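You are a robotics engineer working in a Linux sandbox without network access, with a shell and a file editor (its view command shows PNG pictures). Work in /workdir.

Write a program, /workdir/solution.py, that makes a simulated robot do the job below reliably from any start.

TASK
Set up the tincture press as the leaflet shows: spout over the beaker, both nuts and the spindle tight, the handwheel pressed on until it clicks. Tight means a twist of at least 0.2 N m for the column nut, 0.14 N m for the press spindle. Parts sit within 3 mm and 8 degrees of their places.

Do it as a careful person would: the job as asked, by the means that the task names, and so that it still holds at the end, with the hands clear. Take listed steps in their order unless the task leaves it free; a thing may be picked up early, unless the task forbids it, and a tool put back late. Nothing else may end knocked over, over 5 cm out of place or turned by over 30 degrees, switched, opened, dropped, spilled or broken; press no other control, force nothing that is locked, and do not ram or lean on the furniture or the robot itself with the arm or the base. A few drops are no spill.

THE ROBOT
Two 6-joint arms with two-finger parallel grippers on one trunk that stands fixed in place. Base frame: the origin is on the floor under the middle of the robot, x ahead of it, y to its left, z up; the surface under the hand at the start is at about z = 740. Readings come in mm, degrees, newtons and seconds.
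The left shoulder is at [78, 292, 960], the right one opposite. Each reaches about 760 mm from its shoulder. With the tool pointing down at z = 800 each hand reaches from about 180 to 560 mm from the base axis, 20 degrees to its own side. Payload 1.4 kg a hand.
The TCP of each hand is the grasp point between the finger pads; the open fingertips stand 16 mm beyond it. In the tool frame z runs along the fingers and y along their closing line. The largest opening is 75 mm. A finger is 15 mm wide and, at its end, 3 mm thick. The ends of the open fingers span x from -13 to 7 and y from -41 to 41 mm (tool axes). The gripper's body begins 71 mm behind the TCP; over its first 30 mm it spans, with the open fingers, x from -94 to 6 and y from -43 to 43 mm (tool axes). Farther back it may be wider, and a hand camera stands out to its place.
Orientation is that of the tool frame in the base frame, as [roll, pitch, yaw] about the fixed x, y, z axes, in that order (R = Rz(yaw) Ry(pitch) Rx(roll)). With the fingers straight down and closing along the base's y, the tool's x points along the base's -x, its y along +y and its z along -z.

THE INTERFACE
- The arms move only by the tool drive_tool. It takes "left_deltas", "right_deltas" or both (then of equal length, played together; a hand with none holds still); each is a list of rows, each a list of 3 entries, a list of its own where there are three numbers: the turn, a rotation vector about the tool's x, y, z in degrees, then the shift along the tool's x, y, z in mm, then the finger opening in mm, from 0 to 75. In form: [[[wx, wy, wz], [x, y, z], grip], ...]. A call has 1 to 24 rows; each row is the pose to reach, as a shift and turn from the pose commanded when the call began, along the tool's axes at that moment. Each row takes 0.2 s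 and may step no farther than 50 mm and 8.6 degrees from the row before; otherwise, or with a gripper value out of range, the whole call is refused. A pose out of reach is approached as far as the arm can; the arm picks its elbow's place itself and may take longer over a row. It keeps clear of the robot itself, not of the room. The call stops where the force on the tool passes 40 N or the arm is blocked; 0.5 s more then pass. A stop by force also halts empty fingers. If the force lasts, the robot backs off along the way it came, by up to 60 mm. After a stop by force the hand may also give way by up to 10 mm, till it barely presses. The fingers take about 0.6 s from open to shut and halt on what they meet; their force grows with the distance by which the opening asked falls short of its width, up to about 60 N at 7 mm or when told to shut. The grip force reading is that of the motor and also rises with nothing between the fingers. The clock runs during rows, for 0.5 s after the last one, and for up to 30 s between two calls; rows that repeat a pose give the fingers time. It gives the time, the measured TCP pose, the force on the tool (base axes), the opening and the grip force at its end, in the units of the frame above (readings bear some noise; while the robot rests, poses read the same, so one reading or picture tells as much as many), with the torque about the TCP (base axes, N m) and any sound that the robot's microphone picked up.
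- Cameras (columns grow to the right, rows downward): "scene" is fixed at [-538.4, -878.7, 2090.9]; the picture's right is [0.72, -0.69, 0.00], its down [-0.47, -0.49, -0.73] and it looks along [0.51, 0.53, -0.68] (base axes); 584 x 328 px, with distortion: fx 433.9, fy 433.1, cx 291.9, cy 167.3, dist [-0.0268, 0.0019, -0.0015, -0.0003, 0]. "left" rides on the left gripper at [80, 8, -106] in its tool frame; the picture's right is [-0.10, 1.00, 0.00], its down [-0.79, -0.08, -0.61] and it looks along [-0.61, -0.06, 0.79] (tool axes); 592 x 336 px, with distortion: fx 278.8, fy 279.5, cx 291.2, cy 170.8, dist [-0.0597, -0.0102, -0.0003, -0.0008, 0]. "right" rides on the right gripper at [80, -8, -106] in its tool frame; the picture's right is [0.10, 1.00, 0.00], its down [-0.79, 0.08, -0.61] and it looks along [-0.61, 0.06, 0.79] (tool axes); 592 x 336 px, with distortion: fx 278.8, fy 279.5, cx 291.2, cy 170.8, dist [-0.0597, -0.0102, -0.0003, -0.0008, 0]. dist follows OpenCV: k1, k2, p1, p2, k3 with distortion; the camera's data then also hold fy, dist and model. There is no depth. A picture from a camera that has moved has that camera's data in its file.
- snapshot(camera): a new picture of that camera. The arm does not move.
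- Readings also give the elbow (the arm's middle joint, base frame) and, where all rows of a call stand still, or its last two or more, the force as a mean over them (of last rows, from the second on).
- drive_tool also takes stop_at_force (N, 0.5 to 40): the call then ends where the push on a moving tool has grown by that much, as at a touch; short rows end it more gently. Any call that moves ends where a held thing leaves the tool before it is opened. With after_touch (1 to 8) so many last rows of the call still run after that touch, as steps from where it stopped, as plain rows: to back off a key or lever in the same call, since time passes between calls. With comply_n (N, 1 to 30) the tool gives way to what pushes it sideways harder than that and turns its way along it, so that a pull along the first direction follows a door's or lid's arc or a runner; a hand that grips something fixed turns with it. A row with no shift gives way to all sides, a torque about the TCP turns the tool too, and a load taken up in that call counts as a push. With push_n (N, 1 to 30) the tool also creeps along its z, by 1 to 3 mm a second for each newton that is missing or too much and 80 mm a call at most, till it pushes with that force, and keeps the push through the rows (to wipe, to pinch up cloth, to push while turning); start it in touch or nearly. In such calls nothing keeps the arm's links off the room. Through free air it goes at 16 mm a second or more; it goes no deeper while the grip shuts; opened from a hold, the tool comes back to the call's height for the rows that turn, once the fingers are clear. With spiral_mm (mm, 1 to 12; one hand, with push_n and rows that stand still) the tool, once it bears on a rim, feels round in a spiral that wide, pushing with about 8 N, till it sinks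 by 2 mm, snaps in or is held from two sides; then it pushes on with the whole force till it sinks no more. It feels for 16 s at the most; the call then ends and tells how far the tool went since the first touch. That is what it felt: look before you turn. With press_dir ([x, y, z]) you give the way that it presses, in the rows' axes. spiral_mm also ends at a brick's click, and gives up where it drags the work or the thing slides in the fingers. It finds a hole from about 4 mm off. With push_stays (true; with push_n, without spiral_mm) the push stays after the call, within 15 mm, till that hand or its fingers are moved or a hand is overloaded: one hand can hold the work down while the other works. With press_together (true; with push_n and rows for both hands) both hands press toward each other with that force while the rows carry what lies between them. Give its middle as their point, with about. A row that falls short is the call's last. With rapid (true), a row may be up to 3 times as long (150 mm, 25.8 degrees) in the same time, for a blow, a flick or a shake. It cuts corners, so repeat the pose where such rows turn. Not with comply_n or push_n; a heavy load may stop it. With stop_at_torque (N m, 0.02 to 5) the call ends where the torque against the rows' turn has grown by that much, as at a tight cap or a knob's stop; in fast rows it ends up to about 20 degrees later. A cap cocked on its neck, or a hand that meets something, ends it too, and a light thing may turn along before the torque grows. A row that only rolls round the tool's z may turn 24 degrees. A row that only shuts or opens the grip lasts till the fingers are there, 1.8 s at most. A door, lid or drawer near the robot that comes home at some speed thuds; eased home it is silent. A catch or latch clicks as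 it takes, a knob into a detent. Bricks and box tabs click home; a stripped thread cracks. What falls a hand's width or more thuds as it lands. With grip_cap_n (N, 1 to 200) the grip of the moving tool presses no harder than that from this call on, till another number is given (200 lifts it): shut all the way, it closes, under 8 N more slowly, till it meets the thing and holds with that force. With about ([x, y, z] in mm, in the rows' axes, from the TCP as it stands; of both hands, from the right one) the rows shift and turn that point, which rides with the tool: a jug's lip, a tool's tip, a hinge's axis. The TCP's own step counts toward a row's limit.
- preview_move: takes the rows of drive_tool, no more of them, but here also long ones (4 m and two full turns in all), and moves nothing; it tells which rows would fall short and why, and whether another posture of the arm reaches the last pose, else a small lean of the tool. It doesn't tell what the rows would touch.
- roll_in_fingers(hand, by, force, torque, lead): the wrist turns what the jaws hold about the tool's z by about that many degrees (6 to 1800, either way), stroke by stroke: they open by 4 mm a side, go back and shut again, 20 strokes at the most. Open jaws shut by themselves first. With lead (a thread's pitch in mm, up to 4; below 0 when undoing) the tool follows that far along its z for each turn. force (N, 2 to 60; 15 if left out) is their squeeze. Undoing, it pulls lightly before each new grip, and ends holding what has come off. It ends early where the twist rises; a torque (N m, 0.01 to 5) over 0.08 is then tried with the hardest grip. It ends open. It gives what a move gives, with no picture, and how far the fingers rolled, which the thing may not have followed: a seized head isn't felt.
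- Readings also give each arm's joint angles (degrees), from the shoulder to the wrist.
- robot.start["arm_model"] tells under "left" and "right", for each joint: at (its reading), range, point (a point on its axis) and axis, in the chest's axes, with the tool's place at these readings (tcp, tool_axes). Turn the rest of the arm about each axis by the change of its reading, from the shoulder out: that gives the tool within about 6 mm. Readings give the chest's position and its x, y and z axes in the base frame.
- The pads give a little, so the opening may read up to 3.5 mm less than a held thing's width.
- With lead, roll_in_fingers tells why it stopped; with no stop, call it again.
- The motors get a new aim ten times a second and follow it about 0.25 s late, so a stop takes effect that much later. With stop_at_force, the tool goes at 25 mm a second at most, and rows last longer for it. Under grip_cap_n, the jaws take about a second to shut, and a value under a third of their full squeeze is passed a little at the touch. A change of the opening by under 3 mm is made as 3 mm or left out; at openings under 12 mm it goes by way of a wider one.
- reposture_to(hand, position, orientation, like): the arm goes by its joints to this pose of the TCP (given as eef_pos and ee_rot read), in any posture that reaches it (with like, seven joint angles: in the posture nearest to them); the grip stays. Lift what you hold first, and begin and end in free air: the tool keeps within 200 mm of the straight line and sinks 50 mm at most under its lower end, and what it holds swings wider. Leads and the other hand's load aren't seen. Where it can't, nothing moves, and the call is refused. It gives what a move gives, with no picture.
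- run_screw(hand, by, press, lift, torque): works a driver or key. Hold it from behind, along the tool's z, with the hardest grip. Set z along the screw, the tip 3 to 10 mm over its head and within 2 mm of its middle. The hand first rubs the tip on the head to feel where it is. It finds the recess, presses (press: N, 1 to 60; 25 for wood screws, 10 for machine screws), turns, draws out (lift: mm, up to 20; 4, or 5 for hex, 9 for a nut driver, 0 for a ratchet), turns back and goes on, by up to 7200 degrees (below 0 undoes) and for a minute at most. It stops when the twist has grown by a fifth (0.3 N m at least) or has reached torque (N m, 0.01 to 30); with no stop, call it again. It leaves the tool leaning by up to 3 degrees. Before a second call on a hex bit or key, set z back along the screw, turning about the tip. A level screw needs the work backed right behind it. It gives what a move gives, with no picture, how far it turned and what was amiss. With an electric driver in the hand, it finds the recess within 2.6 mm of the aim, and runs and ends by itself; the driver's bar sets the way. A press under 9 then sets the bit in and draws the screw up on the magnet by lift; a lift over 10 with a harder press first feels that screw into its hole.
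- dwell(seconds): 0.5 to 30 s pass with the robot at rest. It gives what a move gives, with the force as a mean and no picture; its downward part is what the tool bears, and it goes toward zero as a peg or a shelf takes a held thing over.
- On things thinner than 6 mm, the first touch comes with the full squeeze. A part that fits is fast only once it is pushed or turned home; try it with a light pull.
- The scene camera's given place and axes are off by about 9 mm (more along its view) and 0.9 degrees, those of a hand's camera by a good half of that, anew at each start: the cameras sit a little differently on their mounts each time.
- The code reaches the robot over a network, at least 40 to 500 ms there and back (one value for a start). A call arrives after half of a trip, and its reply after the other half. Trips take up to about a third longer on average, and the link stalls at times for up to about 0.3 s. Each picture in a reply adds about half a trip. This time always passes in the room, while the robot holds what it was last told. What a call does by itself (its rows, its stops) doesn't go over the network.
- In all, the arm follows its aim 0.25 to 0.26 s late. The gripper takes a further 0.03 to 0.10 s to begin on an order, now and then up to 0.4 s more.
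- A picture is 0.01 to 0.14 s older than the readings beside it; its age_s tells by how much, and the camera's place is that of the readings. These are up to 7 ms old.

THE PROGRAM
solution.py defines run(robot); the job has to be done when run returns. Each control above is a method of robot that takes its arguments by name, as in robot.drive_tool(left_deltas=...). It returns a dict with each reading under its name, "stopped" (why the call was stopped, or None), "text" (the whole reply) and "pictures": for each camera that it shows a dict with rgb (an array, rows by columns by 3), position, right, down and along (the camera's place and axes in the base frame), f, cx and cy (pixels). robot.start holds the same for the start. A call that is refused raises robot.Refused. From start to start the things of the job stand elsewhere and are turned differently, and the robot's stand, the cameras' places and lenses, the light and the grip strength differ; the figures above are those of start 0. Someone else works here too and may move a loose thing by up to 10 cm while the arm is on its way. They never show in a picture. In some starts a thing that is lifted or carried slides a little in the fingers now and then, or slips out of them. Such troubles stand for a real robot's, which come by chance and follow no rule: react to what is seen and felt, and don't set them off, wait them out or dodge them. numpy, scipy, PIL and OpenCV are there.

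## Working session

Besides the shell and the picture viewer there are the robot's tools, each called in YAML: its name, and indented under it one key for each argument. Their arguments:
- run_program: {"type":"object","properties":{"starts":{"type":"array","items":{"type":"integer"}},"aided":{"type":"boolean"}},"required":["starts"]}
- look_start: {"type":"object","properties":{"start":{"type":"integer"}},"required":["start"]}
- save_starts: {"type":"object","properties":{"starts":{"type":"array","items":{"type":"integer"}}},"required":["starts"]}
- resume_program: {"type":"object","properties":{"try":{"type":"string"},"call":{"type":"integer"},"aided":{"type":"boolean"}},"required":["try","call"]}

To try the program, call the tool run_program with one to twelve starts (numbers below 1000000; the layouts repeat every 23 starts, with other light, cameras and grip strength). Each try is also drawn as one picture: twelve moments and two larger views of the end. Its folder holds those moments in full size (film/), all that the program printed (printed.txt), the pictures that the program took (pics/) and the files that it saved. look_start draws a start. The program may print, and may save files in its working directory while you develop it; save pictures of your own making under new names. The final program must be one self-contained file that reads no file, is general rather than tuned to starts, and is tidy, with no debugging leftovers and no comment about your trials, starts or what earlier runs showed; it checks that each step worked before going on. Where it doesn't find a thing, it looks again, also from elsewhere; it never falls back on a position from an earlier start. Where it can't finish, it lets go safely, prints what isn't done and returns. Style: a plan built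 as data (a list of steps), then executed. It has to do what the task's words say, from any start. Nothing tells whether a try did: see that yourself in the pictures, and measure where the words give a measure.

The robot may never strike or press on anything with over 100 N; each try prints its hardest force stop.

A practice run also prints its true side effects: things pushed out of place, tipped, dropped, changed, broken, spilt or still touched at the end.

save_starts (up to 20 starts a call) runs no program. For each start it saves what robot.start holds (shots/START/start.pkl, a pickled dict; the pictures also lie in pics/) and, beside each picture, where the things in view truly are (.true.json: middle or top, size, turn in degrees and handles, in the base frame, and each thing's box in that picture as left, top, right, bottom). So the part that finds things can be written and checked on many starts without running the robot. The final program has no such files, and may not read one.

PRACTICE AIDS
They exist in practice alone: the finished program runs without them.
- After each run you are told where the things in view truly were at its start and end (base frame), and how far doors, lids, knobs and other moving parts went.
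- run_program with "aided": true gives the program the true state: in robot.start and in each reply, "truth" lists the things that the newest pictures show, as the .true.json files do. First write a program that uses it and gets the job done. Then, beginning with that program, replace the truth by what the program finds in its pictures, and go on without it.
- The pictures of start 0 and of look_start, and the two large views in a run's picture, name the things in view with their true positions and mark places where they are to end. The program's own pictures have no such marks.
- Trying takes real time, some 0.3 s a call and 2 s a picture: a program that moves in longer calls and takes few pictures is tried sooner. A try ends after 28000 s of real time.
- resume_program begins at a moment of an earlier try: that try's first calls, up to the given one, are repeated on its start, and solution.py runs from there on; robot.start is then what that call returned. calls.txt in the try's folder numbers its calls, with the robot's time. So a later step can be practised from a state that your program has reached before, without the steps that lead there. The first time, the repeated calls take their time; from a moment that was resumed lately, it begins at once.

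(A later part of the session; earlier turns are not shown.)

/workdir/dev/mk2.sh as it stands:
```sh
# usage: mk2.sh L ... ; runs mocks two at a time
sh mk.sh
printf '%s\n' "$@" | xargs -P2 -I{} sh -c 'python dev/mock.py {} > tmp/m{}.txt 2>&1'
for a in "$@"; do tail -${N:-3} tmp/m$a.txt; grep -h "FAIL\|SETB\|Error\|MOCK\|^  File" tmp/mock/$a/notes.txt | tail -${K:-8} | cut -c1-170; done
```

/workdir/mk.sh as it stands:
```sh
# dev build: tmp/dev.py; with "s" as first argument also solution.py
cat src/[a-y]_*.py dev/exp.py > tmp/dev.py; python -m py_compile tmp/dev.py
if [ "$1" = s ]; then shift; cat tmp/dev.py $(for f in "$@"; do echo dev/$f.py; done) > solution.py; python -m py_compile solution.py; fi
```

```bash
cd /workdir; cat src/a_*.py src/b_*.py
```

```text
import contextlib
import functools
import itertools
import math
import re
from dataclasses import dataclass, field, replace

import cv2
import numpy as np
from scipy.linalg import block_diag
from scipy.optimize import least_squares
from scipy.spatial.transform import Rotation

# ---------------------------------------------------------------- geometry (mm, degrees)

TABLE = 740.0
UP = np.array([0.0, 0.0, 1.0])
DOWN = np.diag([-1.0, 1.0, -1.0])


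def spin(axis, angle):
    """The turn round a coordinate axis. Like most helpers here, it also takes arrays."""
    a, i, j = np.radians(angle), (axis + 1) % 3, (axis + 2) % 3
    R = np.zeros(a.shape + (3, 3))
    R[..., axis, axis] = 1
    R[..., i, i] = R[..., j, j] = np.cos(a)
    R[..., j, i], R[..., i, j] = np.sin(a), -np.sin(a)
    return R


rot_x, rot_y, rot_z = (functools.partial(spin, axis) for axis in range(3))


def rot(vector):
    return cv2.Rodrigues(np.radians(np.asarray(vector, float)))[0]


def rotvec(R):
    return Rotation.from_matrix(R).as_rotvec(degrees=True)


def pose(R=np.eye(3), p=np.zeros(3)):
    T = np.zeros(np.broadcast_shapes(R.shape[:-2], np.shape(p)[:-1]) + (4, 4))
    T[..., :3, :3], T[..., :3, 3], T[..., 3, 3] = R, p, 1
    return T


def inverse(T):
    return np.linalg.inv(T)


def apply(T, points):
    if np.ndim(points) == 1:
        return T[..., :3, :3] @ points + T[..., :3, 3]
    return points @ np.swapaxes(T[..., :3, :3], -1, -2) + T[..., None, :3, 3]


def shifted(T, by):
    return pose(T[..., :3, :3], T[..., :3, 3] + by)


def raised(T, by):
    return shifted(T, np.multiply.outer(by, UP))


def turned(T, angle, about):
    """T after a turn round the vertical through a point."""
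    R = rot_z(angle)
    return pose(R, about - (R @ about[..., None])[..., 0]) @ T


def tipped(T, rise):
    """T, and poses that lean to all sides a little above it."""
    return [T] + [raised(T, rise) @ pose(rot(12 * heading(angle))) for angle in range(0, 360, 60)]


def between(A, B, t):
    return pose(A[:3, :3] @ rot(rotvec(A[:3, :3].T @ B[:3, :3]) * t), A[:3, 3] * (1 - t) + B[:3, 3] * t)


def on_table(x, y, yaw=0.0):
    return pose(rot_z(yaw), [x, y, TABLE])


def hand_pose(p, yaw, pitch):
    """The fingers close level and point `pitch` off straight down, towards `yaw`."""
    return pose(rot_z(yaw) @ rot_y(np.negative(pitch)) @ DOWN, p)


def wrap(angle, period=360.0):
    return (angle + period / 2) % period - period / 2


def bearing(v):
    return np.degrees(np.arctan2(v[..., 1], v[..., 0]))


def heading(angle):
    return rot_z(angle)[..., 0]


def yaw_of(T):
    return bearing(T[..., :3, 0])


def tilt_of(T):
    return np.degrees(np.arccos(np.clip(T[..., 2, 2], -1, 1)))


def norm(v):
    return np.sqrt(np.square(v).sum(-1))


def unit(v):
    return v / (norm(v)[..., None] + 1e-9)


def grid(*axes):
    return np.stack(np.meshgrid(*axes, indexing="ij"), -1).reshape(-1, len(axes))


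def span(half, step):
    n = int(half / step + 1e-6)
    return np.arange(-n, n + 1) * step


def best_of(costs):
    return np.unravel_index(costs.argmin(), costs.shape)


# ---------------------------------------------------------------- arm kinematics

SIGN = {"left": 1, "right": -1}
LOW = np.array([-148.0, -88, 2, -88, 2, -118])
HIGH = np.array([173.0, 118, 175, 88, 178, 118])
UPPER_ARM, FOREARM, WRIST = 264.0, np.array([245.0, 0, 60]), 74.0
HAND = np.array([44.0, 0, 166.3])


def shoulder(side):
    return np.array([60.0, 300.0 * SIGN[side], 960.0])


def chain(side, q):
    """A point on each joint's axis, the axes, and the tool's pose."""
    s = SIGN[side]
    A1 = rot_z(-s * q[..., 0])
    A2 = A1 @ rot_y(q[..., 1])
    A3 = A2 @ rot_y(q[..., 2] - 90)
    A4 = A3 @ rot_y(q[..., 3] - 90)
    A5 = A4 @ rot_x(s * (q[..., 4] - 90))
    R = A5 @ rot_z(s * q[..., 5]) @ DOWN
    p2 = shoulder(side) + 20 * A1[..., 0]
    p3 = p2 + UPPER_ARM * A2[..., 2]
    p4 = p3 + A3 @ FOREARM
    p5 = p4 - WRIST * A4[..., 2]
    axes = [-s * A1[..., 2], A1[..., 1], A1[..., 1], A1[..., 1], s * A4[..., 0], s * A5[..., 2]]
    return np.stack([p2 - 20 * A1[..., 0], p2, p3, p4, p5, p5], -2), np.stack(axes, -2), pose(R, p5 + R @ HAND)


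def forward(side, q):
    return chain(side, q)[2]


def solve(side, T):
    """The joint angles for a tool pose. Where it is too far away, the elbow comes out stretched."""
    s = SIGN[side]
    w = T[..., :3, 3] - T[..., :3, :3] @ HAND - shoulder(side)
    azimuth = bearing(w)
    M = rot_z(-azimuth) @ T[..., :3, :3] @ DOWN
    lean = np.arctan2(M[..., 0, 2], M[..., 2, 2])
    swing = np.arcsin(np.clip(-M[..., 1, 2], -1, 1))
    roll = np.arctan2(M[..., 1, 0], M[..., 1, 1])
    r, z = norm(w[..., :2]) - 20 + WRIST * np.sin(lean), w[..., 2] + WRIST * np.cos(lean)
    fore = norm(FOREARM)
    bend = np.arccos(np.clip((r * r + z * z - UPPER_ARM ** 2 - fore ** 2) / (2 * UPPER_ARM * fore), -1, 1))
    q2 = np.degrees(np.arctan2(r, z) - np.arctan2(fore * np.sin(bend), UPPER_ARM + fore * np.cos(bend)))
    q3 = np.degrees(bend + math.atan2(FOREARM[2], FOREARM[0]))
    return np.stack([-s * azimuth, q2, q3, np.degrees(lean) + 180 - q2 - q3,
                     90 + s * np.degrees(swing), s * np.degrees(roll)], -1)


def slack(q):
    """How many degrees the joints are from their limits and the elbow from being stretched."""
    return np.minimum(np.minimum(q - LOW, HIGH - q).min(-1), 0.6 * (q[..., 2] - 24))


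def twists(side, q, about):
    """Per degree of each joint: the shift of a point riding on the tool, and the tool's turn."""
    points, axes, _ = chain(side, q)
    return np.vstack([np.radians(np.cross(axes, about - points)).T, axes.T])


# ---------------------------------------------------------------- shapes of the parts

# How a line of a part shows in pictures: as a step in colour, a thin stroke, or a blue stripe.
EDGE, WIRE, STRIPE = range(3)


def circle(r, z, at, step):
    n = max(10, int(2 * math.pi * r / step))
    a = (np.arange(n) + 0.5) * 2 * math.pi / n
    return (np.c_[at[0] + r * np.cos(a), at[1] + r * np.sin(a), np.full(n, z)],
            np.c_[-np.sin(a), np.cos(a), np.zeros(n)])


def segment(a, b, step):
    a, b = np.asarray(a, float), np.asarray(b, float)
    n = max(2, int(norm(b - a) / step))
    return a + (b - a) * ((np.arange(n) + 0.5) / n)[:, None], np.tile((b - a) / norm(b - a), (n, 1))


@dataclass
class Drum:
    """A cylinder along the part's z. `shows` names its plain edges: top, bottom, sides."""
    r: float
    z0: float
    z1: float
    shows: str = "tbs"
    at: tuple = (0.0, 0.0)
    hollow: bool = False
    look = EDGE

    def edges(self, eye, step):
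        found = [circle(self.r, z, self.at, step) for z, key in ((self.z1, "t"), (self.z0, "b")) if key in self.shows]
        if "s" in self.shows:
            away = eye[:2] - self.at
            half = math.degrees(math.acos(min(1.0, self.r / max(norm(away), 1e-6))))
            for angle in (bearing(away) - half, bearing(away) + half):
                foot = np.r_[self.at, 0.0] + self.r * heading(angle)
                found.append(segment(foot + self.z0 * UP, foot + self.z1 * UP, step))
        return found

    def hides(self, points, rays, near):
        o = points[:, :2] - self.at
        a, b = (rays[:, :2] ** 2).sum(1), (o * rays[:, :2]).sum(1)
        disc = b * b - a * ((o * o).sum(1) - (self.r - 0.3) ** 2)
        root = np.sqrt(np.maximum(disc, 0))
        enter, leave = (-b - root) / a, (-b + root) / a
        za, zb = (self.z0 + 0.3 - points[:, 2]) / rays[:, 2], (self.z1 - 0.3 - points[:, 2]) / rays[:, 2]
        low, high = np.maximum(np.minimum(za, zb), near), np.minimum(np.maximum(za, zb), 1)
        if self.hollow:
            return (disc > 0) & (((enter > low) & (enter < high)) | ((leave > low) & (leave < high)))
        return (disc > 0) & (np.maximum(enter, low) < np.minimum(leave, high))

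    def distance(self, points):
        radial = norm(points[:, :2] - self.at) - self.r
        if self.hollow:
            radial = np.abs(radial + 0.7) - 0.7
        axial = np.maximum(self.z0 - points[:, 2], points[:, 2] - self.z1)
        return np.hypot(np.maximum(radial, 0), np.maximum(axial, 0)) + np.minimum(np.maximum(radial, axial), 0)

    def skin(self):
        return [circle(self.r, z, self.at, 8)[0] for z in np.linspace(self.z0, self.z1, 2 + int((self.z1 - self.z0) / 20))]

    def corners(self):
        return grid([self.at[0] - self.r, self.at[0] + self.r], [self.at[1] - self.r, self.at[1] + self.r],
                    [self.z0, self.z1])


@dataclass
class Box:
    low: tuple
    high: tuple
    shows: bool = True
    look = EDGE

    def edges(self, eye, step):
        pairs = itertools.combinations(self.corners(), 2) if self.shows else ()
        return [segment(a, b, step) for a, b in pairs if np.count_nonzero(a != b) == 1]

    def hides(self, points, rays, near):
        a, b = (np.add(self.low, 0.3) - points) / rays, (np.subtract(self.high, 0.3) - points) / rays
        return np.maximum(np.minimum(a, b).max(1), near) < np.minimum(np.maximum(a, b).min(1), 1)

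    def distance(self, points):
        out = np.maximum(self.low - points, points - self.high)
        return norm(np.maximum(out, 0)) + np.minimum(out.max(1), 0)

    def skin(self):
        return [self.corners()] + [points for points, _ in Box(self.low, self.high).edges(None, 10)]

    def corners(self):
        return grid(*zip(self.low, self.high))


@dataclass
class Ring:
    """A circle drawn on a part: the edge of a hole, or the middle of a wire or a stripe."""
    r: float
    z: float
    at: tuple = (0.0, 0.0)
    look: int = EDGE
    near_half: bool = False

    def edges(self, eye, step):
        points, directions = circle(self.r, self.z, self.at, min(step / (1 + (self.look == STRIPE)), self.r / 3))
        seen = ((points[:, :2] - self.at) * (eye - points)[:, :2]).sum(1) > (0 if self.near_half else -np.inf)
        return [(points[seen], directions[seen])]


@dataclass
class Line:
    a: tuple
    b: tuple
    look: int = EDGE

    def edges(self, eye, step):
        return [segment(self.a, self.b, step)]


class Shape:
    def __init__(self, *pieces, step=3.0):
        self.pieces, self.step = pieces, step
        self.solids = [p for p in pieces if isinstance(p, (Drum, Box))]
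        corners = np.vstack([p.corners() for p in self.solids])
        self.low, self.high = corners.min(0), corners.max(0)
        self.middle = (self.low + self.high) / 2
        self.radius = norm(self.high - self.low) / 2
        self.height = self.high[2]
        self.skin = np.vstack([points for solid in self.solids for points in solid.skin()])

    def outline(self, eye):
        """Points on the edges as seen from `eye`, their directions, and their looks."""
        found = [(p, d, np.full(len(p), piece.look)) for piece in self.pieces for p, d in piece.edges(eye, self.step)]
        return tuple(np.concatenate(column) for column in zip(*found))

    def hides(self, eye, points):
        rays = eye - points
        rays[np.abs(rays) < 1e-6] = 1e-6
        near = 1 / norm(rays)
        return np.any([solid.hides(points, rays, near) for solid in self.solids], axis=0)

    def distance(self, points):
        return np.min([solid.distance(points) for solid in self.solids], axis=0)


PEDESTAL = (0.0, 22.0)
BEAKER_RING = (0.0, -45.5)
COLUMNS = ((72.0, 22.0), (-72.0, 22.0))
BOARD_TOP, PEDESTAL_TOP, COLUMN_TOP, STUD_TOP = 18.0, 64.0, 178.5, 205.0
SPOUT = Shape(Box((-7, -62, 5), (7, -38, 6.5), False), Line((-6.3, -61.8, 5.7), (6.3, -61.8, 5.7), WIRE),
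              *[line for x in (-6.3, 6.3) for line in (
                  Line((x, -38, 13.8), (x, -61.8, 13.8), WIRE), Line((x, -61.8, 13.8), (x, -61.8, 5), WIRE),
                  Line((1.1 * x, -38, 5), (1.1 * x, -61.8, 5)))], step=2.0)

SHAPES = {
    "base": Shape(Box((-100, -78, 0), (100, 78, BOARD_TOP)), Drum(42, BOARD_TOP, PEDESTAL_TOP, "bs", PEDESTAL),
                  Ring(40.5, 65.6, PEDESTAL, WIRE), Ring(23.1, 19.9, BEAKER_RING, WIRE),
                  *[piece for at in COLUMNS for piece in (
                      Drum(12.4, BOARD_TOP, 23.7, "t", at), Drum(7.7, 26, COLUMN_TOP, "ts", at),
                      Drum(3.9, COLUMN_TOP, STUD_TOP, "ts", at))], step=4.0),
    "beaker": Shape(Drum(20, 0, 39.6, "bs", hollow=True), Ring(19.9, 33.8, look=STRIPE), step=2.5),
    "pan": Shape(Drum(38, 0, 22, "s", hollow=True), Ring(38, 0, near_half=True), Ring(36.7, 1.6),
                 Ring(37.4, 21.6, look=WIRE), *SPOUT.pieces, step=2.5),
    "plate": Shape(Drum(26.3, 0.3, 10, "tb"), Ring(3.8, 9.7)),
    "basket": Shape(Drum(29, 0, 70, "bs", hollow=True), Ring(28.4, 70, look=WIRE)),
    "herb": Shape(Drum(23.9, 6, 42, "s"), Drum(19.5, 0, 48), Ring(23.9, 6, near_half=True),
                  Ring(24.3, 24, look=WIRE, near_half=True)),
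    "piston": Shape(Drum(26.4, 0, 12), Drum(10.8, 12, 29.5, "ts")),
    "block": Shape(Drum(22, 0, 24), Ring(7.6, 24)),
    "bar": Shape(Box((-88, -15, 0), (88, 15, 17.8)), Drum(13.8, 17.8, 22, "tb"), Ring(8.2, 22),
                 Ring(4.3, 17.8, (72, 0)), Ring(4.3, 17.8, (-72, 0))),
    "nut": Shape(Drum(13.9, 4, 14), Drum(8.5, 0, 4, ""), Ring(4.0, 14), step=2.0),
    "spindle": Shape(Drum(5.7, 0, 23.4, "bs"), Drum(6.3, 23.4, 60.7, "s"), Drum(12.8, 60.7, 74.3),
                     Drum(3.9, 74.3, 85.2, "ts"), step=2.0),
    "wheel": Shape(Drum(28.5, 5.8, 18), Drum(12, 0, 5.8, "")),
    "rest": Shape(Box((-32, -32, 0), (32, 32, 34)), Ring(7, 34)),
}


# By which angles a part may be turned over where it lies. The first is how it should lie, the others follow a fall.
TUMBLES = {**dict.fromkeys(SHAPES, (0,)), **dict.fromkeys(("basket", "herb"), (0, 90)),
           **dict.fromkeys(("beaker", "block", "nut", "wheel"), (0, 90, 180)), "spindle": (83.3,)}


def lying(kind, x, y, yaw=0.0, tumble=None):
    """The pose of a part that lies on the table by itself."""
    shape, tumble = SHAPES[kind], TUMBLES[kind][0] if tumble is None else tumble
    R = rot_y(-tumble) @ rot_z(180 * (tumble > 0))
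    return on_table(x, y, yaw) @ pose(R, [-R[0] @ shape.middle, 0, -(shape.skin @ R[2]).min() * (tumble > 0)])


def on_its_side(tumble):
    return 45 < tumble < 135


# Straight edges of the left gripper's fingers with the jaws shut; the right one is its mirror image.
FINGER_EDGES = np.array([
    [-8.36, -0.12, 13.25, -43.27, -1.68, -27.13], [7.11, -2.64, 12.95, 6.61, -7.1, -9.8],
    [7.1, -8.47, -15.53, 6.92, -22.85, -49.58], [3.0, -24.25, -62.44, -10.0, -24.28, -62.4],
    [-7.64, 0.12, 12.42, -36.09, 1.47, -20.13], [7.04, 3.04, 13.08, 6.91, 6.75, -7.13],
    [7.08, 7.59, -12.45, 6.64, 20.31, -41.87], [5.44, 24.47, -50.0, 4.77, 25.06, -63.89]])
FINGER_DARK_SIDE = np.array([1, -1, -1, -1, -1, 1, 1, 1])
FINGER_HULLS = (
    [[7, 0, 16], [-8, 0, 16], [7, 3, 16], [7, 7, -10], [-29, 0, -10], [-29, 4, -10]],
    [[7, 7, -10], [7, 0, -10], [-29, 0, -10], [7, 24, -47], [6, 25, -66], [-62, 0, -42], [-56, 25, -56],
     [-62, 0, -66], [6, 0, -66]],
    [[-62, 0, -42], [-95, 0, -53], [-95, 0, -66], [-95, 25, -66], [-95, 25, -56], [-56, 25, -56], [-56, 25, -66]])


def gripper_hulls(side, opening):
    """Convex pieces of the gripper, in the tool's frame."""
    half = opening / 2
    hulls = [(np.array(hull, float) + [0, half, 0]) * [1, way, 1] for hull in FINGER_HULLS for way in (1, -1)]
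    hulls.append(grid([-10, 7], [half - 33, half + 20], [-76, -65]) * [1, SIGN[side], 1])
    hulls.append(grid([-94, 6], [-43, 43], [-92, -75]))
    return hulls


@functools.lru_cache(maxsize=None)
def gripper_balls(side, opening):
    """The gripper as balls (x, y, z, radius in the tool's frame), with a margin that grows away from the tips."""
    points = np.vstack([np.linspace(a, b, 2 + int(norm(a - b) / 5)) for hull in gripper_hulls(side, opening)[:6]
                        for a, b in itertools.combinations(hull, 2)])
    cells = np.floor(points / np.where(points[:, 2:] > -12, [6, 3, 6], [13, 9, 13]))
    points = points[np.unique(cells, axis=0, return_index=True)[1]]
    fingers = np.c_[points, np.interp(-points[:, 2], [0, 60], [0, 6])]
    rails = np.c_[grid(np.linspace(-84, -4, 4), [-32, 0, 32], [-80]), np.full(12, 21)]
    return np.vstack([fingers, rails, [[-44, 0, -112, 42], [-44, 0, -140, 42], [-44, 0, -170, 46], [5, 0, -120, 20],
                                       [30, 0, -120, 20], [56, 0, -120, 20], [84, 8 * SIGN[side], -117, 32]]])


def wrist_motor(side, points, axes):
    """Points in the motor that stands out from the wrist, and in its bracket."""
    out, up = SIGN[side] * axes[..., 4, :], (points[..., 3, :] - points[..., 4, :]) / WRIST
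    return np.stack([points[..., 4, :] + a * out + b * up for a, b in ((35, 0), (62, 0), (55, 40))], -2)


def arm_balls(side, q, opening):
    """Middles and radii of balls that cover an arm, for each of the postures."""
    points, axes, tool = chain(side, q)
    hand = gripper_balls(side, round(opening))
    links = [np.linspace(points[..., k, :], points[..., k + 1, :], n, axis=-2) for k, n in ((1, 6), (2, 7), (3, 2))]
    radii = np.r_[0, np.full(5, 60), np.full(7, 52), np.full(2, 48), np.full(3, 39), hand[:, 3]]
    return np.concatenate(links + [wrist_motor(side, points, axes), apply(tool, hand[:, :3])], -2), radii


BODY = Shape(Box((-80, -450, 850), (162, 450, 895)), Box((-80, -450, TABLE), (140, 450, 850)),
             Box((-200, -110, 895), (60, 110, 2000)),
             *[Drum(58, 895, 1050, at=shoulder(side)[:2]) for side in SIGN])
```

```bash
cd /workdir; (N=1 K=4 sh dev/mk2.sh 3 7 > tmp/mk2.out 2>&1 &) ; cat src/c_*.py src/d_*.py
```

```text
# ---------------------------------------------------------------- pictures

FAR = 9999.0


def picture_pose(picture):
    return pose(np.c_[picture["right"], picture["down"], picture["along"]], picture["position"])


def screw_motion(x):
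    return pose(rot(x[3:]), x[:3])


@dataclass(eq=False)
class Stance:
    """An arm at rest: its joints as read, and by how much they truly differ just now."""
    arm: object
    joints: np.ndarray
    opening: float
    play: np.ndarray = field(default_factory=lambda: np.zeros(6))

    def nudge(self, step):
        self.play = self.play + step

    def true_joints(self):
        return self.joints + self.arm.offset + self.play

    def tool(self):
        return forward(self.arm.side, self.true_joints())

    def hulls(self):
        """Convex pieces of the arm's links and of its hand, in the base frame."""
        points, axes, tool = chain(self.arm.side, self.true_joints())
        cube = grid(*[(-1.0, 1.0)] * 3)
        links = [np.vstack([a + cube * r, b + cube * r]) for a, b, r in zip(points[1:4], points[2:5], (56, 44, 36))]
        links.append(np.vstack(wrist_motor(self.arm.side, points, axes)[:, None] + cube * 26))
        own = gripper_hulls(self.arm.side, self.opening) + [grid([-76, -12], [-32, 32], [-190, -90]),
                                                            grid([-20, 98], [-22, 22], [-136, -100])]
        return links, [apply(tool, hull) for hull in own]


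@dataclass(eq=False)
class Mount:
    """A camera's pose on its gripper."""
    local: np.ndarray

    def nudge(self, step):
        self.local = self.local @ screw_motion(step)


@dataclass(eq=False)
class Thing:
    """A part. `local` is its pose on its parent: the table (None), another thing, or an arm."""
    kind: str
    local: np.ndarray
    parent: object = None
    support: float = 0.0  # the share of its outline that the last pictures bore out
    fell: bool = False

    def nudge(self, step):
        self.local = self.local @ pose(p=self.shape.middle) @ screw_motion(step) @ pose(p=-self.shape.middle)

    @property
    def shape(self):
        return SHAPES[self.kind]

    @property
    def pose(self):
        return self.local if self.parent is None else self.parent.pose @ self.local

    @property
    def tumble(self):
        return min(TUMBLES[self.kind], key=lambda tumble: abs(tumble - tilt_of(self.pose)))

    @property
    def position(self):
        return self.pose[:3, 3]

    @property
    def middle(self):
        return apply(self.pose, self.shape.middle)

    @property
    def skin(self):
        return apply(self.pose, self.shape.skin)


class View:
    """A picture from a hand's camera."""

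    def __init__(self, picture, stance):
        self.stance, self.arm, self.rgb = stance, stance.arm, picture["rgb"]
        self.image = cv2.GaussianBlur(self.rgb.astype(np.float32), (0, 0), 0.6)
        self.focal = np.array([picture["f"], picture.get("fy", picture["f"])])
        self.centre = np.array([picture["cx"], picture["cy"]])
        self.lens = picture.get("dist", [0.0] * 5)
        self.size = np.array(self.rgb.shape[1::-1])
        self.free_depth = np.full(self.rgb.shape[:2], FAR, np.float32)
        self.edge_maps, self.supports = {}, {}

    def camera(self):
        return self.stance.tool() @ self.arm.mount.local

    def project(self, points):
        """Pixels of points given in the camera's frame."""
        z = np.maximum(points[..., 2], 1.0)
        x, y = points[..., 0] / z, points[..., 1] / z
        r = np.minimum(x * x + y * y, 2.4)
        k1, k2, p1, p2, k3 = self.lens
        gain = 1 + r * (k1 + r * (k2 + r * k3))
        return np.stack([x * gain + 2 * p1 * x * y + p2 * (r + 2 * x * x),
                         y * gain + p1 * (r + 2 * y * y) + 2 * p2 * x * y], -1) * self.focal + self.centre

    def pixels(self, points):
        return self.project(apply(inverse(self.camera()), points))

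    def depths(self, hulls):
        """Per pixel, from which depth on one of the convex hulls hides things."""
        depth, to_camera = np.full(self.rgb.shape[:2], FAR, np.float32), inverse(self.camera())
        for points in sorted((apply(to_camera, hull) for hull in hulls), key=lambda points: -points[:, 2].min()):
            ahead, behind = points[points[:, 2] > 10, None], points[points[:, 2] <= 10]
            if len(ahead):
                cuts = behind + (ahead - behind) * (10 - behind[:, 2:]) / (ahead - behind)[..., 2:]
                corners = self.project(np.vstack([*ahead, *cuts])).round().astype(np.int32)
                cv2.fillConvexPoly(depth, cv2.convexHull(corners), points[:, 2].min())
        return depth

    def cover_robot(self, other):
        """Marks what the gripper, the arms and the robot's platform hide."""
        own = [apply(self.stance.tool(), hull) for hull in gripper_hulls(self.arm.side, self.stance.opening)]
        rest = self.stance.hulls()[0][:1] + sum(other.hulls(), [])
        rest += [grid([100, 162], [y, y + 50], [850, 895]) for y in range(-450, 450, 50)]
        self.free_depth = cv2.erode(self.depths(rest) * (self.depths(own) == FAR), np.ones((7, 7), np.uint8))

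    def index(self, uv):
        ij = np.clip(uv + 0.5, 0, self.size - 1).astype(int)
        return ij[..., 1], ij[..., 0]

    def shows(self, uv, depth):
        return (uv > 3).all(-1) & (uv < self.size - 4).all(-1) & (self.free_depth[self.index(uv)] > depth)

    def sample(self, uv, image=None):
        image = self.image if image is None else image
        found = cv2.remap(image, uv.reshape(len(uv), -1, 2).astype(np.float32), None, cv2.INTER_LINEAR,
                          borderMode=cv2.BORDER_REPLICATE)
        return found.reshape(uv.shape[:-1] + image.shape[2:])

    def linearise(self, to_camera, points, directions):
        """Pixels of edge points, the edges' normals, and how the pixels move with the points."""
        local = apply(to_camera, points)
        uv = self.project(local)
        moves = (self.project(local[:, None] + 0.05 * to_camera[:3, :3].T) - uv[:, None]) / 0.05
        along = unit(np.einsum("nik,ni->nk", moves, directions))
        return uv, along[:, ::-1] * [1, -1], moves

    def stripes(self):
        """How much bluer each pixel is than its surroundings."""
        blue = np.log((self.image[..., 2] + 15) / (self.image[..., 0] + 15))
        return cv2.GaussianBlur(blue, (0, 0), 1.4) - cv2.GaussianBlur(blue, (0, 0), 5)

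    def find_edges(self, uv, normals, looks, reach):
        """How far along its normal each edge lies from where it is expected, and how clear it is."""
        steps = np.arange(-reach - 2, reach + 2.01, 0.5)
        along = normals[:, ::-1] * [1, -1]
        across = (uv[:, None, None] + steps[:, None, None] * normals[:, None, None]
                  + np.array([-1.5, 0, 1.5])[:, None] * along[:, None, None])
        profile = self.sample(across).mean(2)
        step_edge = norm(profile[:, 5:-3] - profile[:, 3:-5])
        line = 0.6 * norm(profile[:, 4:-4] - (profile[:, 8:] + profile[:, :-8]) / 2)
        stripe = 300 * self.sample(across[:, 4:-4], self.stripes).mean(2).clip(0) if STRIPE in looks else 0
        strength, steps = np.choose(looks[:, None], (step_edge, line, stripe)), steps[4:-4]
        peak = np.zeros(strength.shape, bool)
        peak[:, 1:-1] = (strength[:, 1:-1] >= strength[:, :-2]) & (strength[:, 1:-1] > strength[:, 2:])
        best = np.clip((np.sqrt(strength) * peak * np.exp(-(steps / reach) ** 2)).argmax(1), 1, len(steps) - 2)
        rows = np.arange(len(best))
        a, b, c = strength[rows, best - 1], strength[rows, best], strength[rows, best + 1]
        shift = steps[best] + 0.25 * (a - c) / np.minimum(a - 2 * b + c, -1e-6) * peak[rows, best]
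        return shift, np.clip((b / (3 + 0.05 * profile.mean((1, 2))) - 0.7) / 1.5, 0, 1) * peak[rows, best]

    def edge_score(self, uv, normals, looks, blur):
        """How much the picture looks like an edge with that normal near those pixels, up to 1."""
        if blur not in self.edge_maps:
            smooth = cv2.GaussianBlur(self.image, (0, 0), 0.7)
            level = 8 * (2 + 0.04 * cv2.GaussianBlur(smooth.mean(2), (0, 0), 3))
            gx, gy = cv2.Sobel(smooth, -1, 1, 0), cv2.Sobel(smooth, -1, 0, 1)
            xx, xy, yy = ((a * b).sum(2) / level ** 2 for a, b in ((gx, gx), (gx, gy), (gy, gy)))
            power = [xx * c * c + 2 * xy * c * s + yy * s * s for c, s, _ in heading(np.arange(8) * 22.5).tolist()]
            maps = np.array([p / (1 + p) for p in power], np.float32)
            maps = [*(maps - 0.8 * np.roll(maps, 4, 0)), np.tanh(self.stripes / 0.08)]
            maps = np.array([cv2.GaussianBlur(m * (self.free_depth != 0), (0, 0), blur) for m in maps])
            maps[:, [0, -1]] = maps[:, :, [0, -1]] = 0
            self.edge_maps[blur] = (maps * 120).astype(np.int8)
        sector = np.round(np.arctan2(normals[..., 1], normals[..., 0]) * 8 / math.pi).astype(int) % 8
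        return self.edge_maps[blur][(np.where(looks == STRIPE, 8, sector), *self.index(uv))] / np.float32(120)

    def in_sight(self, points, things):
        """Which of some points that lie close together the picture shows, unhidden by the things."""
        camera = self.camera()
        eye, local = camera[:3, 3], apply(inverse(camera), points)
        seen = (local[:, 2] > 30) & self.shows(self.project(local), local[:, 2])
        sight, size = points.mean(0) - eye, norm(points - points.mean(0)).max()
        for thing in things:
            to_thing = thing.middle - eye
            aside = norm(to_thing - sight * np.clip(to_thing @ sight / (sight @ sight), 0, 1))
            if seen.any() and aside < size + thing.shape.radius:
                to_local = inverse(thing.pose)
                seen[seen] = ~thing.shape.hides(apply(to_local, eye), apply(to_local, points[seen]))
        return seen

    def outline(self, thing, others=()):
        """The edges of a thing that this view should show, in the thing's own frame."""
        T = thing.pose
        points, directions, looks = thing.shape.outline(apply(inverse(T), self.camera()[:3, 3]))
        seen = self.in_sight(apply(T, points), dict.fromkeys([thing, *others]))
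        return points[seen], directions[seen], looks[seen]


def find_mount(views, nominal):
    """Where the camera truly sits on the gripper, from the outline of the fingers."""
    side = views[0].arm.side
    mirror = [1, SIGN[side], 1]

    def finger_points(view):
        lines = [(line.reshape(2, 3) + [0, np.sign(line[4]) * view.stance.opening / 2, 0]) * mirror
                 for line in FINGER_EDGES]
        return (np.concatenate(c) for c in zip(*[segment(a, b, norm(b - a) / 14.5) for a, b in lines]))

    def mount(x):
        return pose(rot(x[3:]) @ nominal[:3, :3], nominal[:3, 3] + x[:3])

    shifts = grid(span(14, 1), span(10, 1), span(14, 1))
    score = np.zeros(len(shifts))
    for view in views[:3]:
        points, directions = (column[::2] for column in finger_points(view))
        normals = view.linearise(inverse(nominal), points, directions)[1]
        uv = view.project(apply(inverse(nominal), points - shifts[:, None]))
        grey = np.log(view.image.mean(2) + 15)
        contrast = view.sample(uv + 2 * normals, grey) - view.sample(uv - 2 * normals, grey)
        score += np.clip(contrast * SIGN[side] * np.repeat(FINGER_DARK_SIDE, 7), -0.6, 0.6).mean(1)
    x = np.r_[shifts[score.argmax()], 0, 0, 0]
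    prior = np.array([5, 4, 5, 0.3, 0.3, 0.3]) ** -2.0
    for reach in (4, 3, 2, 2, 2):
        H, b = np.diag(prior), -prior * x
        for view in views:
            points, directions = finger_points(view)
            uv, normals, moves = view.linearise(inverse(mount(x)), points, directions)
            shift, clear = view.find_edges(uv, normals, np.full(len(uv), EDGE), reach)
            slope = np.einsum("nik,nk->ni", moves, normals)
            J = -np.c_[slope, np.radians(np.cross(points - mount(x)[:3, 3], slope))]
            weight = clear * view.shows(uv, 0) / (1 + (shift / (0.2 * reach)) ** 2) * 8 / len(views)
            H, b = H + J.T @ (J * weight[:, None]), b + J.T @ (weight * shift)
        x = x + np.linalg.solve(H, b)
    return mount(x)


# ---------------------------------------------------------------- what is known, and how well

PLAY = np.array([0.22, 0.2, 0.25, 0.3, 0.35, 0.25])
# The spread of a part's pose on the press, when it has just been let go and when it is known to sit in its seat.
LOOSE, SEATED = (1.5, 1.5, 1.5, 2, 2, 2), (0.8, 0.8, 1, 0.4, 0.4, 2)


def doubt_on_table(T, size):
    """The spread of a part's pose T, in mm and degrees along its own axes, where it lies on the table."""
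    return size * np.array([0.1, 1, 1, 1, 0.1, 0.1] if on_its_side(tilt_of(T)) else [1, 1, 0.01, 0.01, 0.01, 0.8])


def offset_prior(side):
    """The joints' true angles differ from the readings in ways that turn the hand more than they shift it."""
    q = np.array([0.0, 16, 82, 82, 90, 0])
    J = twists(side, q, forward(side, q)[:3, 3]) / np.array([3, 3, 3, 2, 1.7, 3])[:, None]
    return inverse(J.T @ J)


def frame_twists(T, origin, about):
    """Per mm and degree along a frame's own axes: the shift of a point riding on it, and its turn."""
    R = T[:3, :3]
    return np.block([[R, np.radians(np.cross(R.T, about - origin)).T], [0 * R, R]])


class Belief:
    """A Kalman filter over the arms' errors and the things' poses, with six unknowns for each."""

    def __init__(self):
        self.keys, self.P, self.things = [], np.zeros((0, 0)), []

    def block(self, key):
        first = 6 * self.keys.index(key)
        return slice(first, first + 6)

    def reset(self, key, spread):
        """Starts afresh on a key, with a covariance or six standard deviations."""
        self.forget(key)
        self.keys.append(key)
        self.P = block_diag(self.P, spread if np.ndim(spread) == 2 else np.diag(np.square(spread)))

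    def forget(self, key):
        if key in self.keys:
            self.P = np.delete(np.delete(self.P, self.block(key), 0), self.block(key), 1)
            self.keys.remove(key)

    def loosen(self, key, spread, kept=1.0):
        block = self.block(key)
        self.P[block] *= kept
        self.P[:, block] *= kept
        self.P[block, block] += np.diag(np.square(spread))

    def follow(self, old, new):
        """The play in an arm's joints changes as it moves."""
        moved = norm(new.joints - old.joints)
        kept = math.exp(-moved / 60) * (1 - 0.3 * min(moved, 1))
        new.play = old.play * kept
        self.keys[self.keys.index(old)] = new
        self.loosen(new, PLAY * math.sqrt(1 - kept ** 2), kept)

    def put(self, thing, parent, local, spread):
        thing.parent, thing.local = parent, local
        self.reset(thing, spread)
        if thing not in self.things:
            self.things.append(thing)

    def lay(self, thing, T, doubt):
        self.put(thing, None, T, doubt_on_table(T, doubt))

    def unsettle(self, thing, doubt):
        self.loosen(thing, doubt_on_table(thing.pose, doubt))

    @contextlib.contextmanager
    def recalling(self, views):
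        """Lets pictures be used that were taken from earlier stances."""
        earlier = {view.stance for view in views} - set(self.keys)
        for stance in earlier:
            self.reset(stance, PLAY)
        yield
        for stance in earlier:
            self.forget(stance)

    def saved(self, *more):
        return self.P.copy(), self.keys[:], self.things[:], [(key, dict(vars(key))) for key in (*self.keys, *more)]

    def restore(self, saved):
        P, self.keys[:], self.things[:], states = saved
        self.P = P.copy()
        for key, state in states:
            vars(key).update(state)

    def nudge(self, step):
        for key, part in zip(self.keys, step.reshape(-1, 6)):
            key.nudge(part)

    def influence(self, owner, about):
        """How each unknown shifts and turns a thing, a view or a stance at a point."""
        M = np.zeros((6, len(self.P)))
        if isinstance(owner, Thing):
            M[:, self.block(owner)] = frame_twists(owner.pose, owner.middle, about)
            M += self.influence(getattr(owner.parent, "stance", owner.parent), about)
        elif isinstance(owner, View):
            M[:, self.block(owner.arm.mount)] = frame_twists(owner.camera(), owner.camera()[:3, 3], about)
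            M += self.influence(owner.stance, about)
        elif owner is not None:
            M[:, self.block(owner)] = M[:, self.block(owner.arm)] = twists(owner.arm.side, owner.true_joints(), about)
        return M

    def relation(self, view, thing):
        return self.influence(thing, thing.middle) - self.influence(view, thing.middle)

    def seek(self, view, thing, budget):
        """Scores and changes of the unknowns that bring the thing's outline near edges, each in another way."""
        points, directions, looks = view.outline(thing, self.things)
        if len(points) < 14:
            return
        T, every, M = thing.pose, 1 + len(points) // 130, self.relation(view, thing)
        world = apply(T, points[::every])
        uv, normals, moves = view.linearise(inverse(view.camera()), world, directions[::every] @ T[:3, :3].T)
        moves = np.concatenate([moves, np.radians(np.cross((world - thing.middle)[..., None], moves, axis=1))], 1)
        root = np.linalg.cholesky(M @ self.P @ M.T + np.diag([0.3, 0.3, 0.3, 0.01, 0.01, 0.01]))
        _, sizes, axes = np.linalg.svd(np.einsum("nik,nk->ni", moves, normals) @ root, full_matrices=False)
        reach, step = 3.5 * sizes / math.sqrt(len(uv)), 1.0
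        while np.prod(1 + 2 * np.floor(reach / step)) > budget:
            step *= 1.1
        trials = grid(*[span(3.5, 3.5 * step / r) for r in reach + 1e-9])
        trials = trials[norm(trials) < 4.5]
        motions = (trials @ axes @ root.T).astype(np.float32)
        shifts = np.tensordot(motions, moves.astype(np.float32), (1, 1))
        blur = 1.0 if step < 1.7 else 2.0
        score = view.edge_score(uv.astype(np.float32) + shifts, normals, looks[::every], blur).mean(1)
        score *= 1 - 0.012 * np.square(trials).sum(1)
        for _ in range(3):
            k = score.argmax()
            if score[k] > 0:
                yield score[k], self.P @ M.T @ np.linalg.solve(root @ root.T, motions[k])
            score[norm((trials - trials[k]) * reach) < 12] = 0

    def refine(self, view, thing, x):
        """Applies a change of the unknowns and improves on it. Tells which share of the outline then meets edges."""
        self.nudge(x)
        for k, reach in enumerate((3, 3, 2, 2)):
            if k in (0, 2):
                outline = view.outline(thing, self.things)
            if len(outline[0]) < 8:
                return 0.0
            H, b, met = self.evidence(view, thing, *outline, reach)
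            M = self.relation(view, thing)
            gain = self.P @ M.T @ inverse(np.eye(6) + H @ M @ self.P @ M.T)
            step = gain @ (b + H @ M @ x) - x
            self.nudge(step)
            x = x + step
        P = self.P - gain @ H @ M @ self.P
        self.P = (P + P.T) / 2
        return met / max(len(outline[0]), 24)

    def match(self, view, thing, needed=0.4, guesses=None, tries=3):
        """Lays the thing's outline on a picture's edges. Keeps the result where enough of it is met; tells how much."""
        before, starts = self.saved(), []
        for thing.local in [thing.local] if guesses is None else guesses:
            starts += [(*start, thing.local) for start in self.seek(view, thing, 12000 if guesses is None else 3000)]
        starts.sort(key=lambda start: -start[0])
        best, after = 0.0, before
        for score, x, local in starts[:tries]:
            if best < 0.62 and score > 0.7 * starts[0][0]:
                self.restore(before)
                thing.local = local
                support = self.refine(view, thing, x)
                if support > 1.25 * best:
                    best, after = support, self.saved()
        self.restore(after if best >= needed else before)
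        return best

    def choose(self, views, thing, cases):
        """Of some cases, each a weight, guesses at a thing's pose and their spread, keeps the one that shows best."""
        before, results = self.saved(), []
        for weight, guesses, spread in cases:
            self.put(thing, thing.parent, guesses[0], spread)
            supports = [0.0]
            for view in views:
                supports.append(self.match(view, thing, 0.4, guesses if guesses[1:] and max(supports) < 0.4 else None))
            thing.support = max(supports)
            if thing.kind == "pan" and thing.support >= 0.4:
                self.find_spout(views, thing, 25)
            results.append((weight * sum(supports), self.saved()))
            self.restore(before)
        self.restore(max(results, key=lambda result: result[0])[1])

    def find_spout(self, views, pan, reach, likely=0.0):
        """Turns the pan to where the pictures show its spout; where they don't, to the likeliest hidden place."""
        turns = span(reach, 1.0)
        points, directions, _ = SPOUT.outline(None)
        T = pan.pose @ pose(rot_z(turns))
        points, directions = apply(T, points).reshape(-1, 3), (directions @ T[:, :3, :3].swapaxes(1, 2)).reshape(-1, 3)
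        score = -4 * np.tanh(np.abs(wrap(turns - likely)) / 15) - np.abs(wrap(turns - likely)) / 200
        for view in views:
            uv, normals, moves = view.linearise(inverse(view.camera()), points, directions)
            merit = (view.edge_score(uv, normals, EDGE, 1.0) - 0.12) * view.in_sight(points, self.things)
            score += merit.reshape(len(turns), -1).sum(1) * min(norm(moves).mean(), 1.5) ** 2
        pan.local = pan.local @ pose(rot_z(turns[score.argmax()]))
        turn, block = np.r_[np.radians(np.cross(UP, pan.shape.middle)), UP], self.block(pan)
        self.P[block, block] += 2 * np.outer(turn, turn)
        return score.max()

    def let_slip(self, thing, amount=1.0):
        """A held thing may have slid, mostly up or down, and swung between the pads."""
        B = inverse(frame_twists(thing.local, apply(thing.local, thing.shape.middle), np.zeros(3)))
        up, block = np.r_[thing.parent.pose[2, :3], 0, 0, 0], self.block(thing)
        spread = np.diag(np.square([0.25, 0.1, 0.25, 0.3, 1.5, 0.3])) + 0.3 * np.outer(up, up)
        self.P[block, block] += amount ** 2 * B @ spread @ B.T

    @staticmethod
    def evidence(view, thing, points, directions, looks, reach):
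        """What a picture's edges say about a shift and turn of the thing, allowing for flaws of its model."""
        T, about, camera = thing.pose, thing.middle, view.camera()
        world = apply(T, points)
        uv, normals, moves = view.linearise(inverse(camera), world, directions @ T[:3, :3].T)
        shift, clear = view.find_edges(uv, normals, looks, reach)
        slope = np.einsum("nik,nk->ni", moves, normals)
        J = np.c_[slope, np.radians(np.cross(world - about, slope))]
        weight = clear / (1 + (shift / (0.3 * reach)) ** 2) * 3 / math.sqrt(1 + len(points) / 60)
        H, b = J.T @ (J * weight[:, None]), J.T @ (weight * shift)
        sight = about - camera[:3, 3]
        blur = 0.1 + 0.0004 * norm(sight)
        flaws = block_diag(blur ** 2 * np.eye(3) + np.outer(sight, sight) * (0.4 / thing.shape.radius) ** 2,
                           (40 * blur / thing.shape.radius) ** 2 * np.eye(3))
        damping = inverse(np.eye(6) + H @ flaws)
        return damping @ H, damping @ b, np.count_nonzero((clear > 0.2) & (np.abs(shift) < 1.2))
```

```bash
cd /workdir; cat src/e_*.py
```

```text
# ---------------------------------------------------------------- the arms

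STICTION = np.array([0.5, 1.2, 1.05, 1.15, 0.78, 0.72])
DRAG = np.array([0.25, 0.7, 0.65, 0.7, 0.5, 0.5])
SAG = np.array([0, 0.15, 0.15, 0, 0, 0])
STIFFNESS = np.radians([80.0, 80, 80, 10, 10, 10])
ROWS, LONGEST_TURN = 24, 165  # in one call; at half a turn, a rotation vector flips over


class Setback(Exception):
    """A step did not turn out as meant."""


class Stop(Setback):
    """The robot ended a move early."""


class Barred(Setback):
    """There is no free path."""


class Strayed(Setback):
    """The arm has not followed its path."""


class Link:
    """The robot, with a count of the clicks that it has heard."""

    def __init__(self, robot):
        self.robot, self.start, self.clicks = robot, robot.start, 0

    def call(self, name, **arguments):
        try:
            reply = getattr(self.robot, name)(**arguments)
        except self.robot.Refused as refusal:
            raise Setback(f"{name} was refused: {refusal}") from None
        self.clicks += bool(re.search("heard.*(snap|click)", reply["text"]))
        return reply


def read_joints(reply, side):
    R = Rotation.from_euler("xyz", reply[side + "_ee_rot"], degrees=True).as_matrix()
    return solve(side, pose(R, reply[side + "_eef_pos"]))


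def row_length(A, B, shift, turn):
    angle = np.degrees(np.arccos(np.clip(((A[..., :3, :3] * B[..., :3, :3]).sum((-1, -2)) - 1) / 2, -1, 1)))
    return np.maximum(norm(A[..., :3, 3] - B[..., :3, 3]) / shift, angle / turn)


class Arm:
    """One arm. Poses given to it are true ones; it allows for its joints' offsets and friction."""

    def __init__(self, robot, side, belief):
        self.robot, self.side, self.belief = robot, side, belief
        self.offset, self.droop = np.zeros(6), np.zeros(6)
        self.stance = Stance(self, read_joints(robot.start, side), robot.start[side + "_opening"])
        self.aim, self.grip = self.stance.joints, 75.0
        self.nominal = inverse(self.stance.tool()) @ picture_pose(robot.start["pictures"][side])
        self.mount = Mount(self.nominal)
        self.other = self.held = self.table_tone = None
        belief.reset(self, offset_prior(side))
        belief.reset(self.stance, PLAY)
        belief.reset(self.mount, (0.5, 0.5, 0.7, 0.3, 0.3, 0.3))

    def nudge(self, step):
        self.offset = self.offset + step

    @property
    def pose(self):
        return self.stance.tool()

    @property
    def joints(self):
        return self.stance.joints

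    @property
    def opening(self):
        return self.stance.opening

    @property
    def empty(self):
        """Whether the jaws have closed on nothing where the held part should be."""
        return self.opening < max(HANDLING[self.held.kind].width - 10, 1.5)

    @property
    def sag(self):
        """How far the joints rest beyond their aims, under the arm's weight and its load's."""
        if self.held is None:
            return SAG + self.droop
        middle = apply(self.held.local, self.held.shape.middle)
        return SAG + self.droop + self.strain(self.joints, middle, -UP * HANDLING[self.held.kind].weight)

    @property
    def friction(self):
        """The shoulder's friction grows with the reach."""
        reach = norm(self.pose[:2, 3] - shoulder(self.side)[:2])
        return np.array([1, 0.55 + reach / 900, 1, 1, 1, 1])

    @property
    def strayed(self):
        """By how many degrees a joint is farther from its aim than friction accounts for."""
        return (np.abs(self.aim + self.sag - self.joints) - STICTION * self.friction).max()

    def take_in(self, reply):
        old, self.stance = self.stance, Stance(self, read_joints(reply, self.side), reply[self.side + "_opening"])
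        self.belief.follow(old, self.stance)

    def slack(self, q):
        """The limits hold for the joints as they are read."""
        return slack(q - self.offset)

    def joints_for(self, T):
        q = solve(self.side, T)
        if np.min(self.slack(q)) < -5:
            raise Setback("a pose is out of reach")
        return q - self.offset - self.stance.play

    def regain(self, q):
        """Gives the arm a known aim; the last one is lost after a stop, and where the robot shuns its own body."""
        T = forward(self.side, q)
        self.take_in(self.robot.call(
            "reposture_to", hand=self.side, position=T[:3, 3].tolist(),
            orientation=Rotation.from_matrix(T[:3, :3]).as_euler("xyz", degrees=True).tolist()))
        self.aim, self.droop = q, np.zeros(6)

    def pace(self, waypoints, shift=45.0, turn=8.0):
        """Joint angles row by row along waypoints, easing in and out."""
        fine = np.vstack([waypoints[0]] + [np.linspace(a, b, 2 + int(np.abs(b - a).max() / 3))[1:]
                                           for a, b in zip(waypoints, waypoints[1:])])
        poses = forward(self.side, fine)
        covered = np.r_[0, np.cumsum(row_length(poses[:-1], poses[1:], shift, turn) + 1e-6)]
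        steps = np.ones(math.ceil(covered[-1]) + (covered[-1] > 2))
        if covered[-1] > 2:
            steps[[0, -1]] = 0.5
        marks = np.cumsum(steps) / steps.sum() * covered[-1]
        return list(np.array([np.interp(marks, covered, column) for column in fine.T]).T)

    def line(self, poses, shift=20.0, turn=8.0):
        """Rows that take the tool along straight lines through the poses."""
        path = [self.pose]
        for B in poses:
            A, n = path[-1], 1 + int(row_length(path[-1], B, 15, 4))
            path += [between(A, B, (k + 1) / n) for k in range(n)]
        return self.pace(self.joints_for(np.array(path)), shift, turn)

    def led(self, rows):
        """Rows whose aims lead each moving joint by its friction."""
        rates = np.diff([self.joints] + rows, axis=0)
        return list(rows - self.sag + DRAG * self.friction * np.clip(rates / 0.15, -1, 1))

    def shaken(self, q, size=1.6, rows=12):
        """Rows that shake the joints less and less, so that friction holds none of them off its aim."""
        swings = np.linspace(size, 0.7, rows) * np.cos(np.arange(rows) * math.pi / 2)
        return list(q - self.sag + np.outer(np.r_[swings, 0], STICTION * self.friction * [1, 1, -1, 1, 1, 1]))

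    def strain(self, q, tip, force):
        """How far the aim must lie beyond the soft joints for a point of the tool to give a force (N)."""
        J = twists(self.side, q + self.offset, apply(forward(self.side, q + self.offset), tip))
        return np.degrees(J[:3]).T @ force / 1000 / STIFFNESS

    def bearable(self, tip, force):
        """As much of a force as the arm gives without bending so far that the robot takes it for blocked."""
        return force * min(1, 5.3 / np.abs(self.strain(self.joints, tip, force)).max())

    def run(self, rows, grips=None, **options):
        """Plays rows of joint angles, with an opening for each or one for all."""
        drive({self: (rows, grips)}, **options)

    def glide(self, *poses, speed=20.0, grip=None):
        rows = self.led(self.line(poses, speed))
        self.run(rows + rows[-1:], grip)

    def settle(self, T, speed=20.0):
        """Goes to a pose in free air as exactly as the arm can, and learns how it droops there."""
        for attempt in range(3):
            rows = self.line([T], speed)
            self.run(self.led(rows) + self.shaken(rows[-1], 1.6))
            miss = self.joints - rows[-1]
            if np.abs(miss).max() < 0.65:
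                self.droop = np.clip(self.droop + 0.5 * miss, -1.2, 1.2)
                return
            if np.abs(miss).max() < 1.4:
                self.droop = np.clip(self.droop + 0.8 * miss, -1.2, 1.2)
            elif attempt < 2:
                self.regain(self.joints)
            else:
                raise Setback("something holds the arm back")

    def bear(self, poses, tip, force, speed=4.0, shake=0.0, turn=8.0, **options):
        """Goes through poses while a point of the tool gives a force; at the end it may shake."""
        rows = [q + self.strain(q, tip, force) for q in self.line(poses, speed, turn)]
        led = self.led(rows)
        self.run(led + (self.shaken(rows[-1], shake) if shake else led[-1:]), **options)

    def relax(self):
        """Takes the strain off the joints where they stand."""
        self.run(list(np.linspace(self.aim, self.joints - self.sag, 3)[1:]))

    def jaws(self, opening, rows=4, **options):
        self.run([self.aim] * rows, opening, **options)

    def look(self):
        picture = self.robot.call("snapshot", camera=self.side)["pictures"][self.side]
        self.stance.joints = solve(self.side, picture_pose(picture) @ inverse(self.nominal))
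        view = View(picture, self.stance)
        view.cover_robot(self.other.stance)
        return view


def drive(moves, free=False, **options):
    """Plays rows for one arm or both. In a free move they are to meet nothing."""
    plans = {}
    for arm, (rows, grips) in moves.items():
        grips = np.broadcast_to(arm.grip if grips is None else grips, len(rows))
        plan, last = [], arm.aim
        for q, grip in zip(rows, grips):
            q = np.clip(q, LOW + 0.3, HIGH - 0.3)
            n = max(1, math.ceil(row_length(forward(arm.side, last), forward(arm.side, q), 49, 8.5)))
            n += n > 1
            plan += [(last + (q - last) * (k + 1) / n, float(np.clip(grip, 0, 75))) for k in range(n)]
            last = q
        plans[arm] = plan
    first, count = 0, max(map(len, plans.values()))
    while first < count:
        parts = {arm: (plan + plan[-1:] * (count - len(plan)))[first:first + ROWS] for arm, plan in plans.items()}
        steps = {arm: inverse(forward(arm.side, arm.aim)) @ forward(arm.side, np.array([q for q, _ in part]))
                 for arm, part in parts.items()}
        taken = min(np.cumprod(norm(rotvec(D[:, :3, :3])) < LONGEST_TURN).sum() for D in steps.values())
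        deltas, first = {}, first + taken
        for arm, part in parts.items():
            deltas[arm.side + "_deltas"] = [[rotvec(D[:3, :3]).tolist(), D[:3, 3].tolist(), grip]
                                            for D, (_, grip) in zip(steps[arm], part[:taken])]
            arm.aim, arm.grip = part[taken - 1]
        reply = arm.robot.call("drive_tool", **deltas, **options)
        for arm in plans:
            arm.take_in(reply)
        if reply["stopped"]:
            for arm in plans:
                arm.aim = arm.joints
            raise Stop(reply["stopped"])
        if free and any(arm.strayed > 2.5 for arm in plans):
            for arm in plans:
                arm.regain(arm.joints)
            raise Strayed("something holds the arm back")
```

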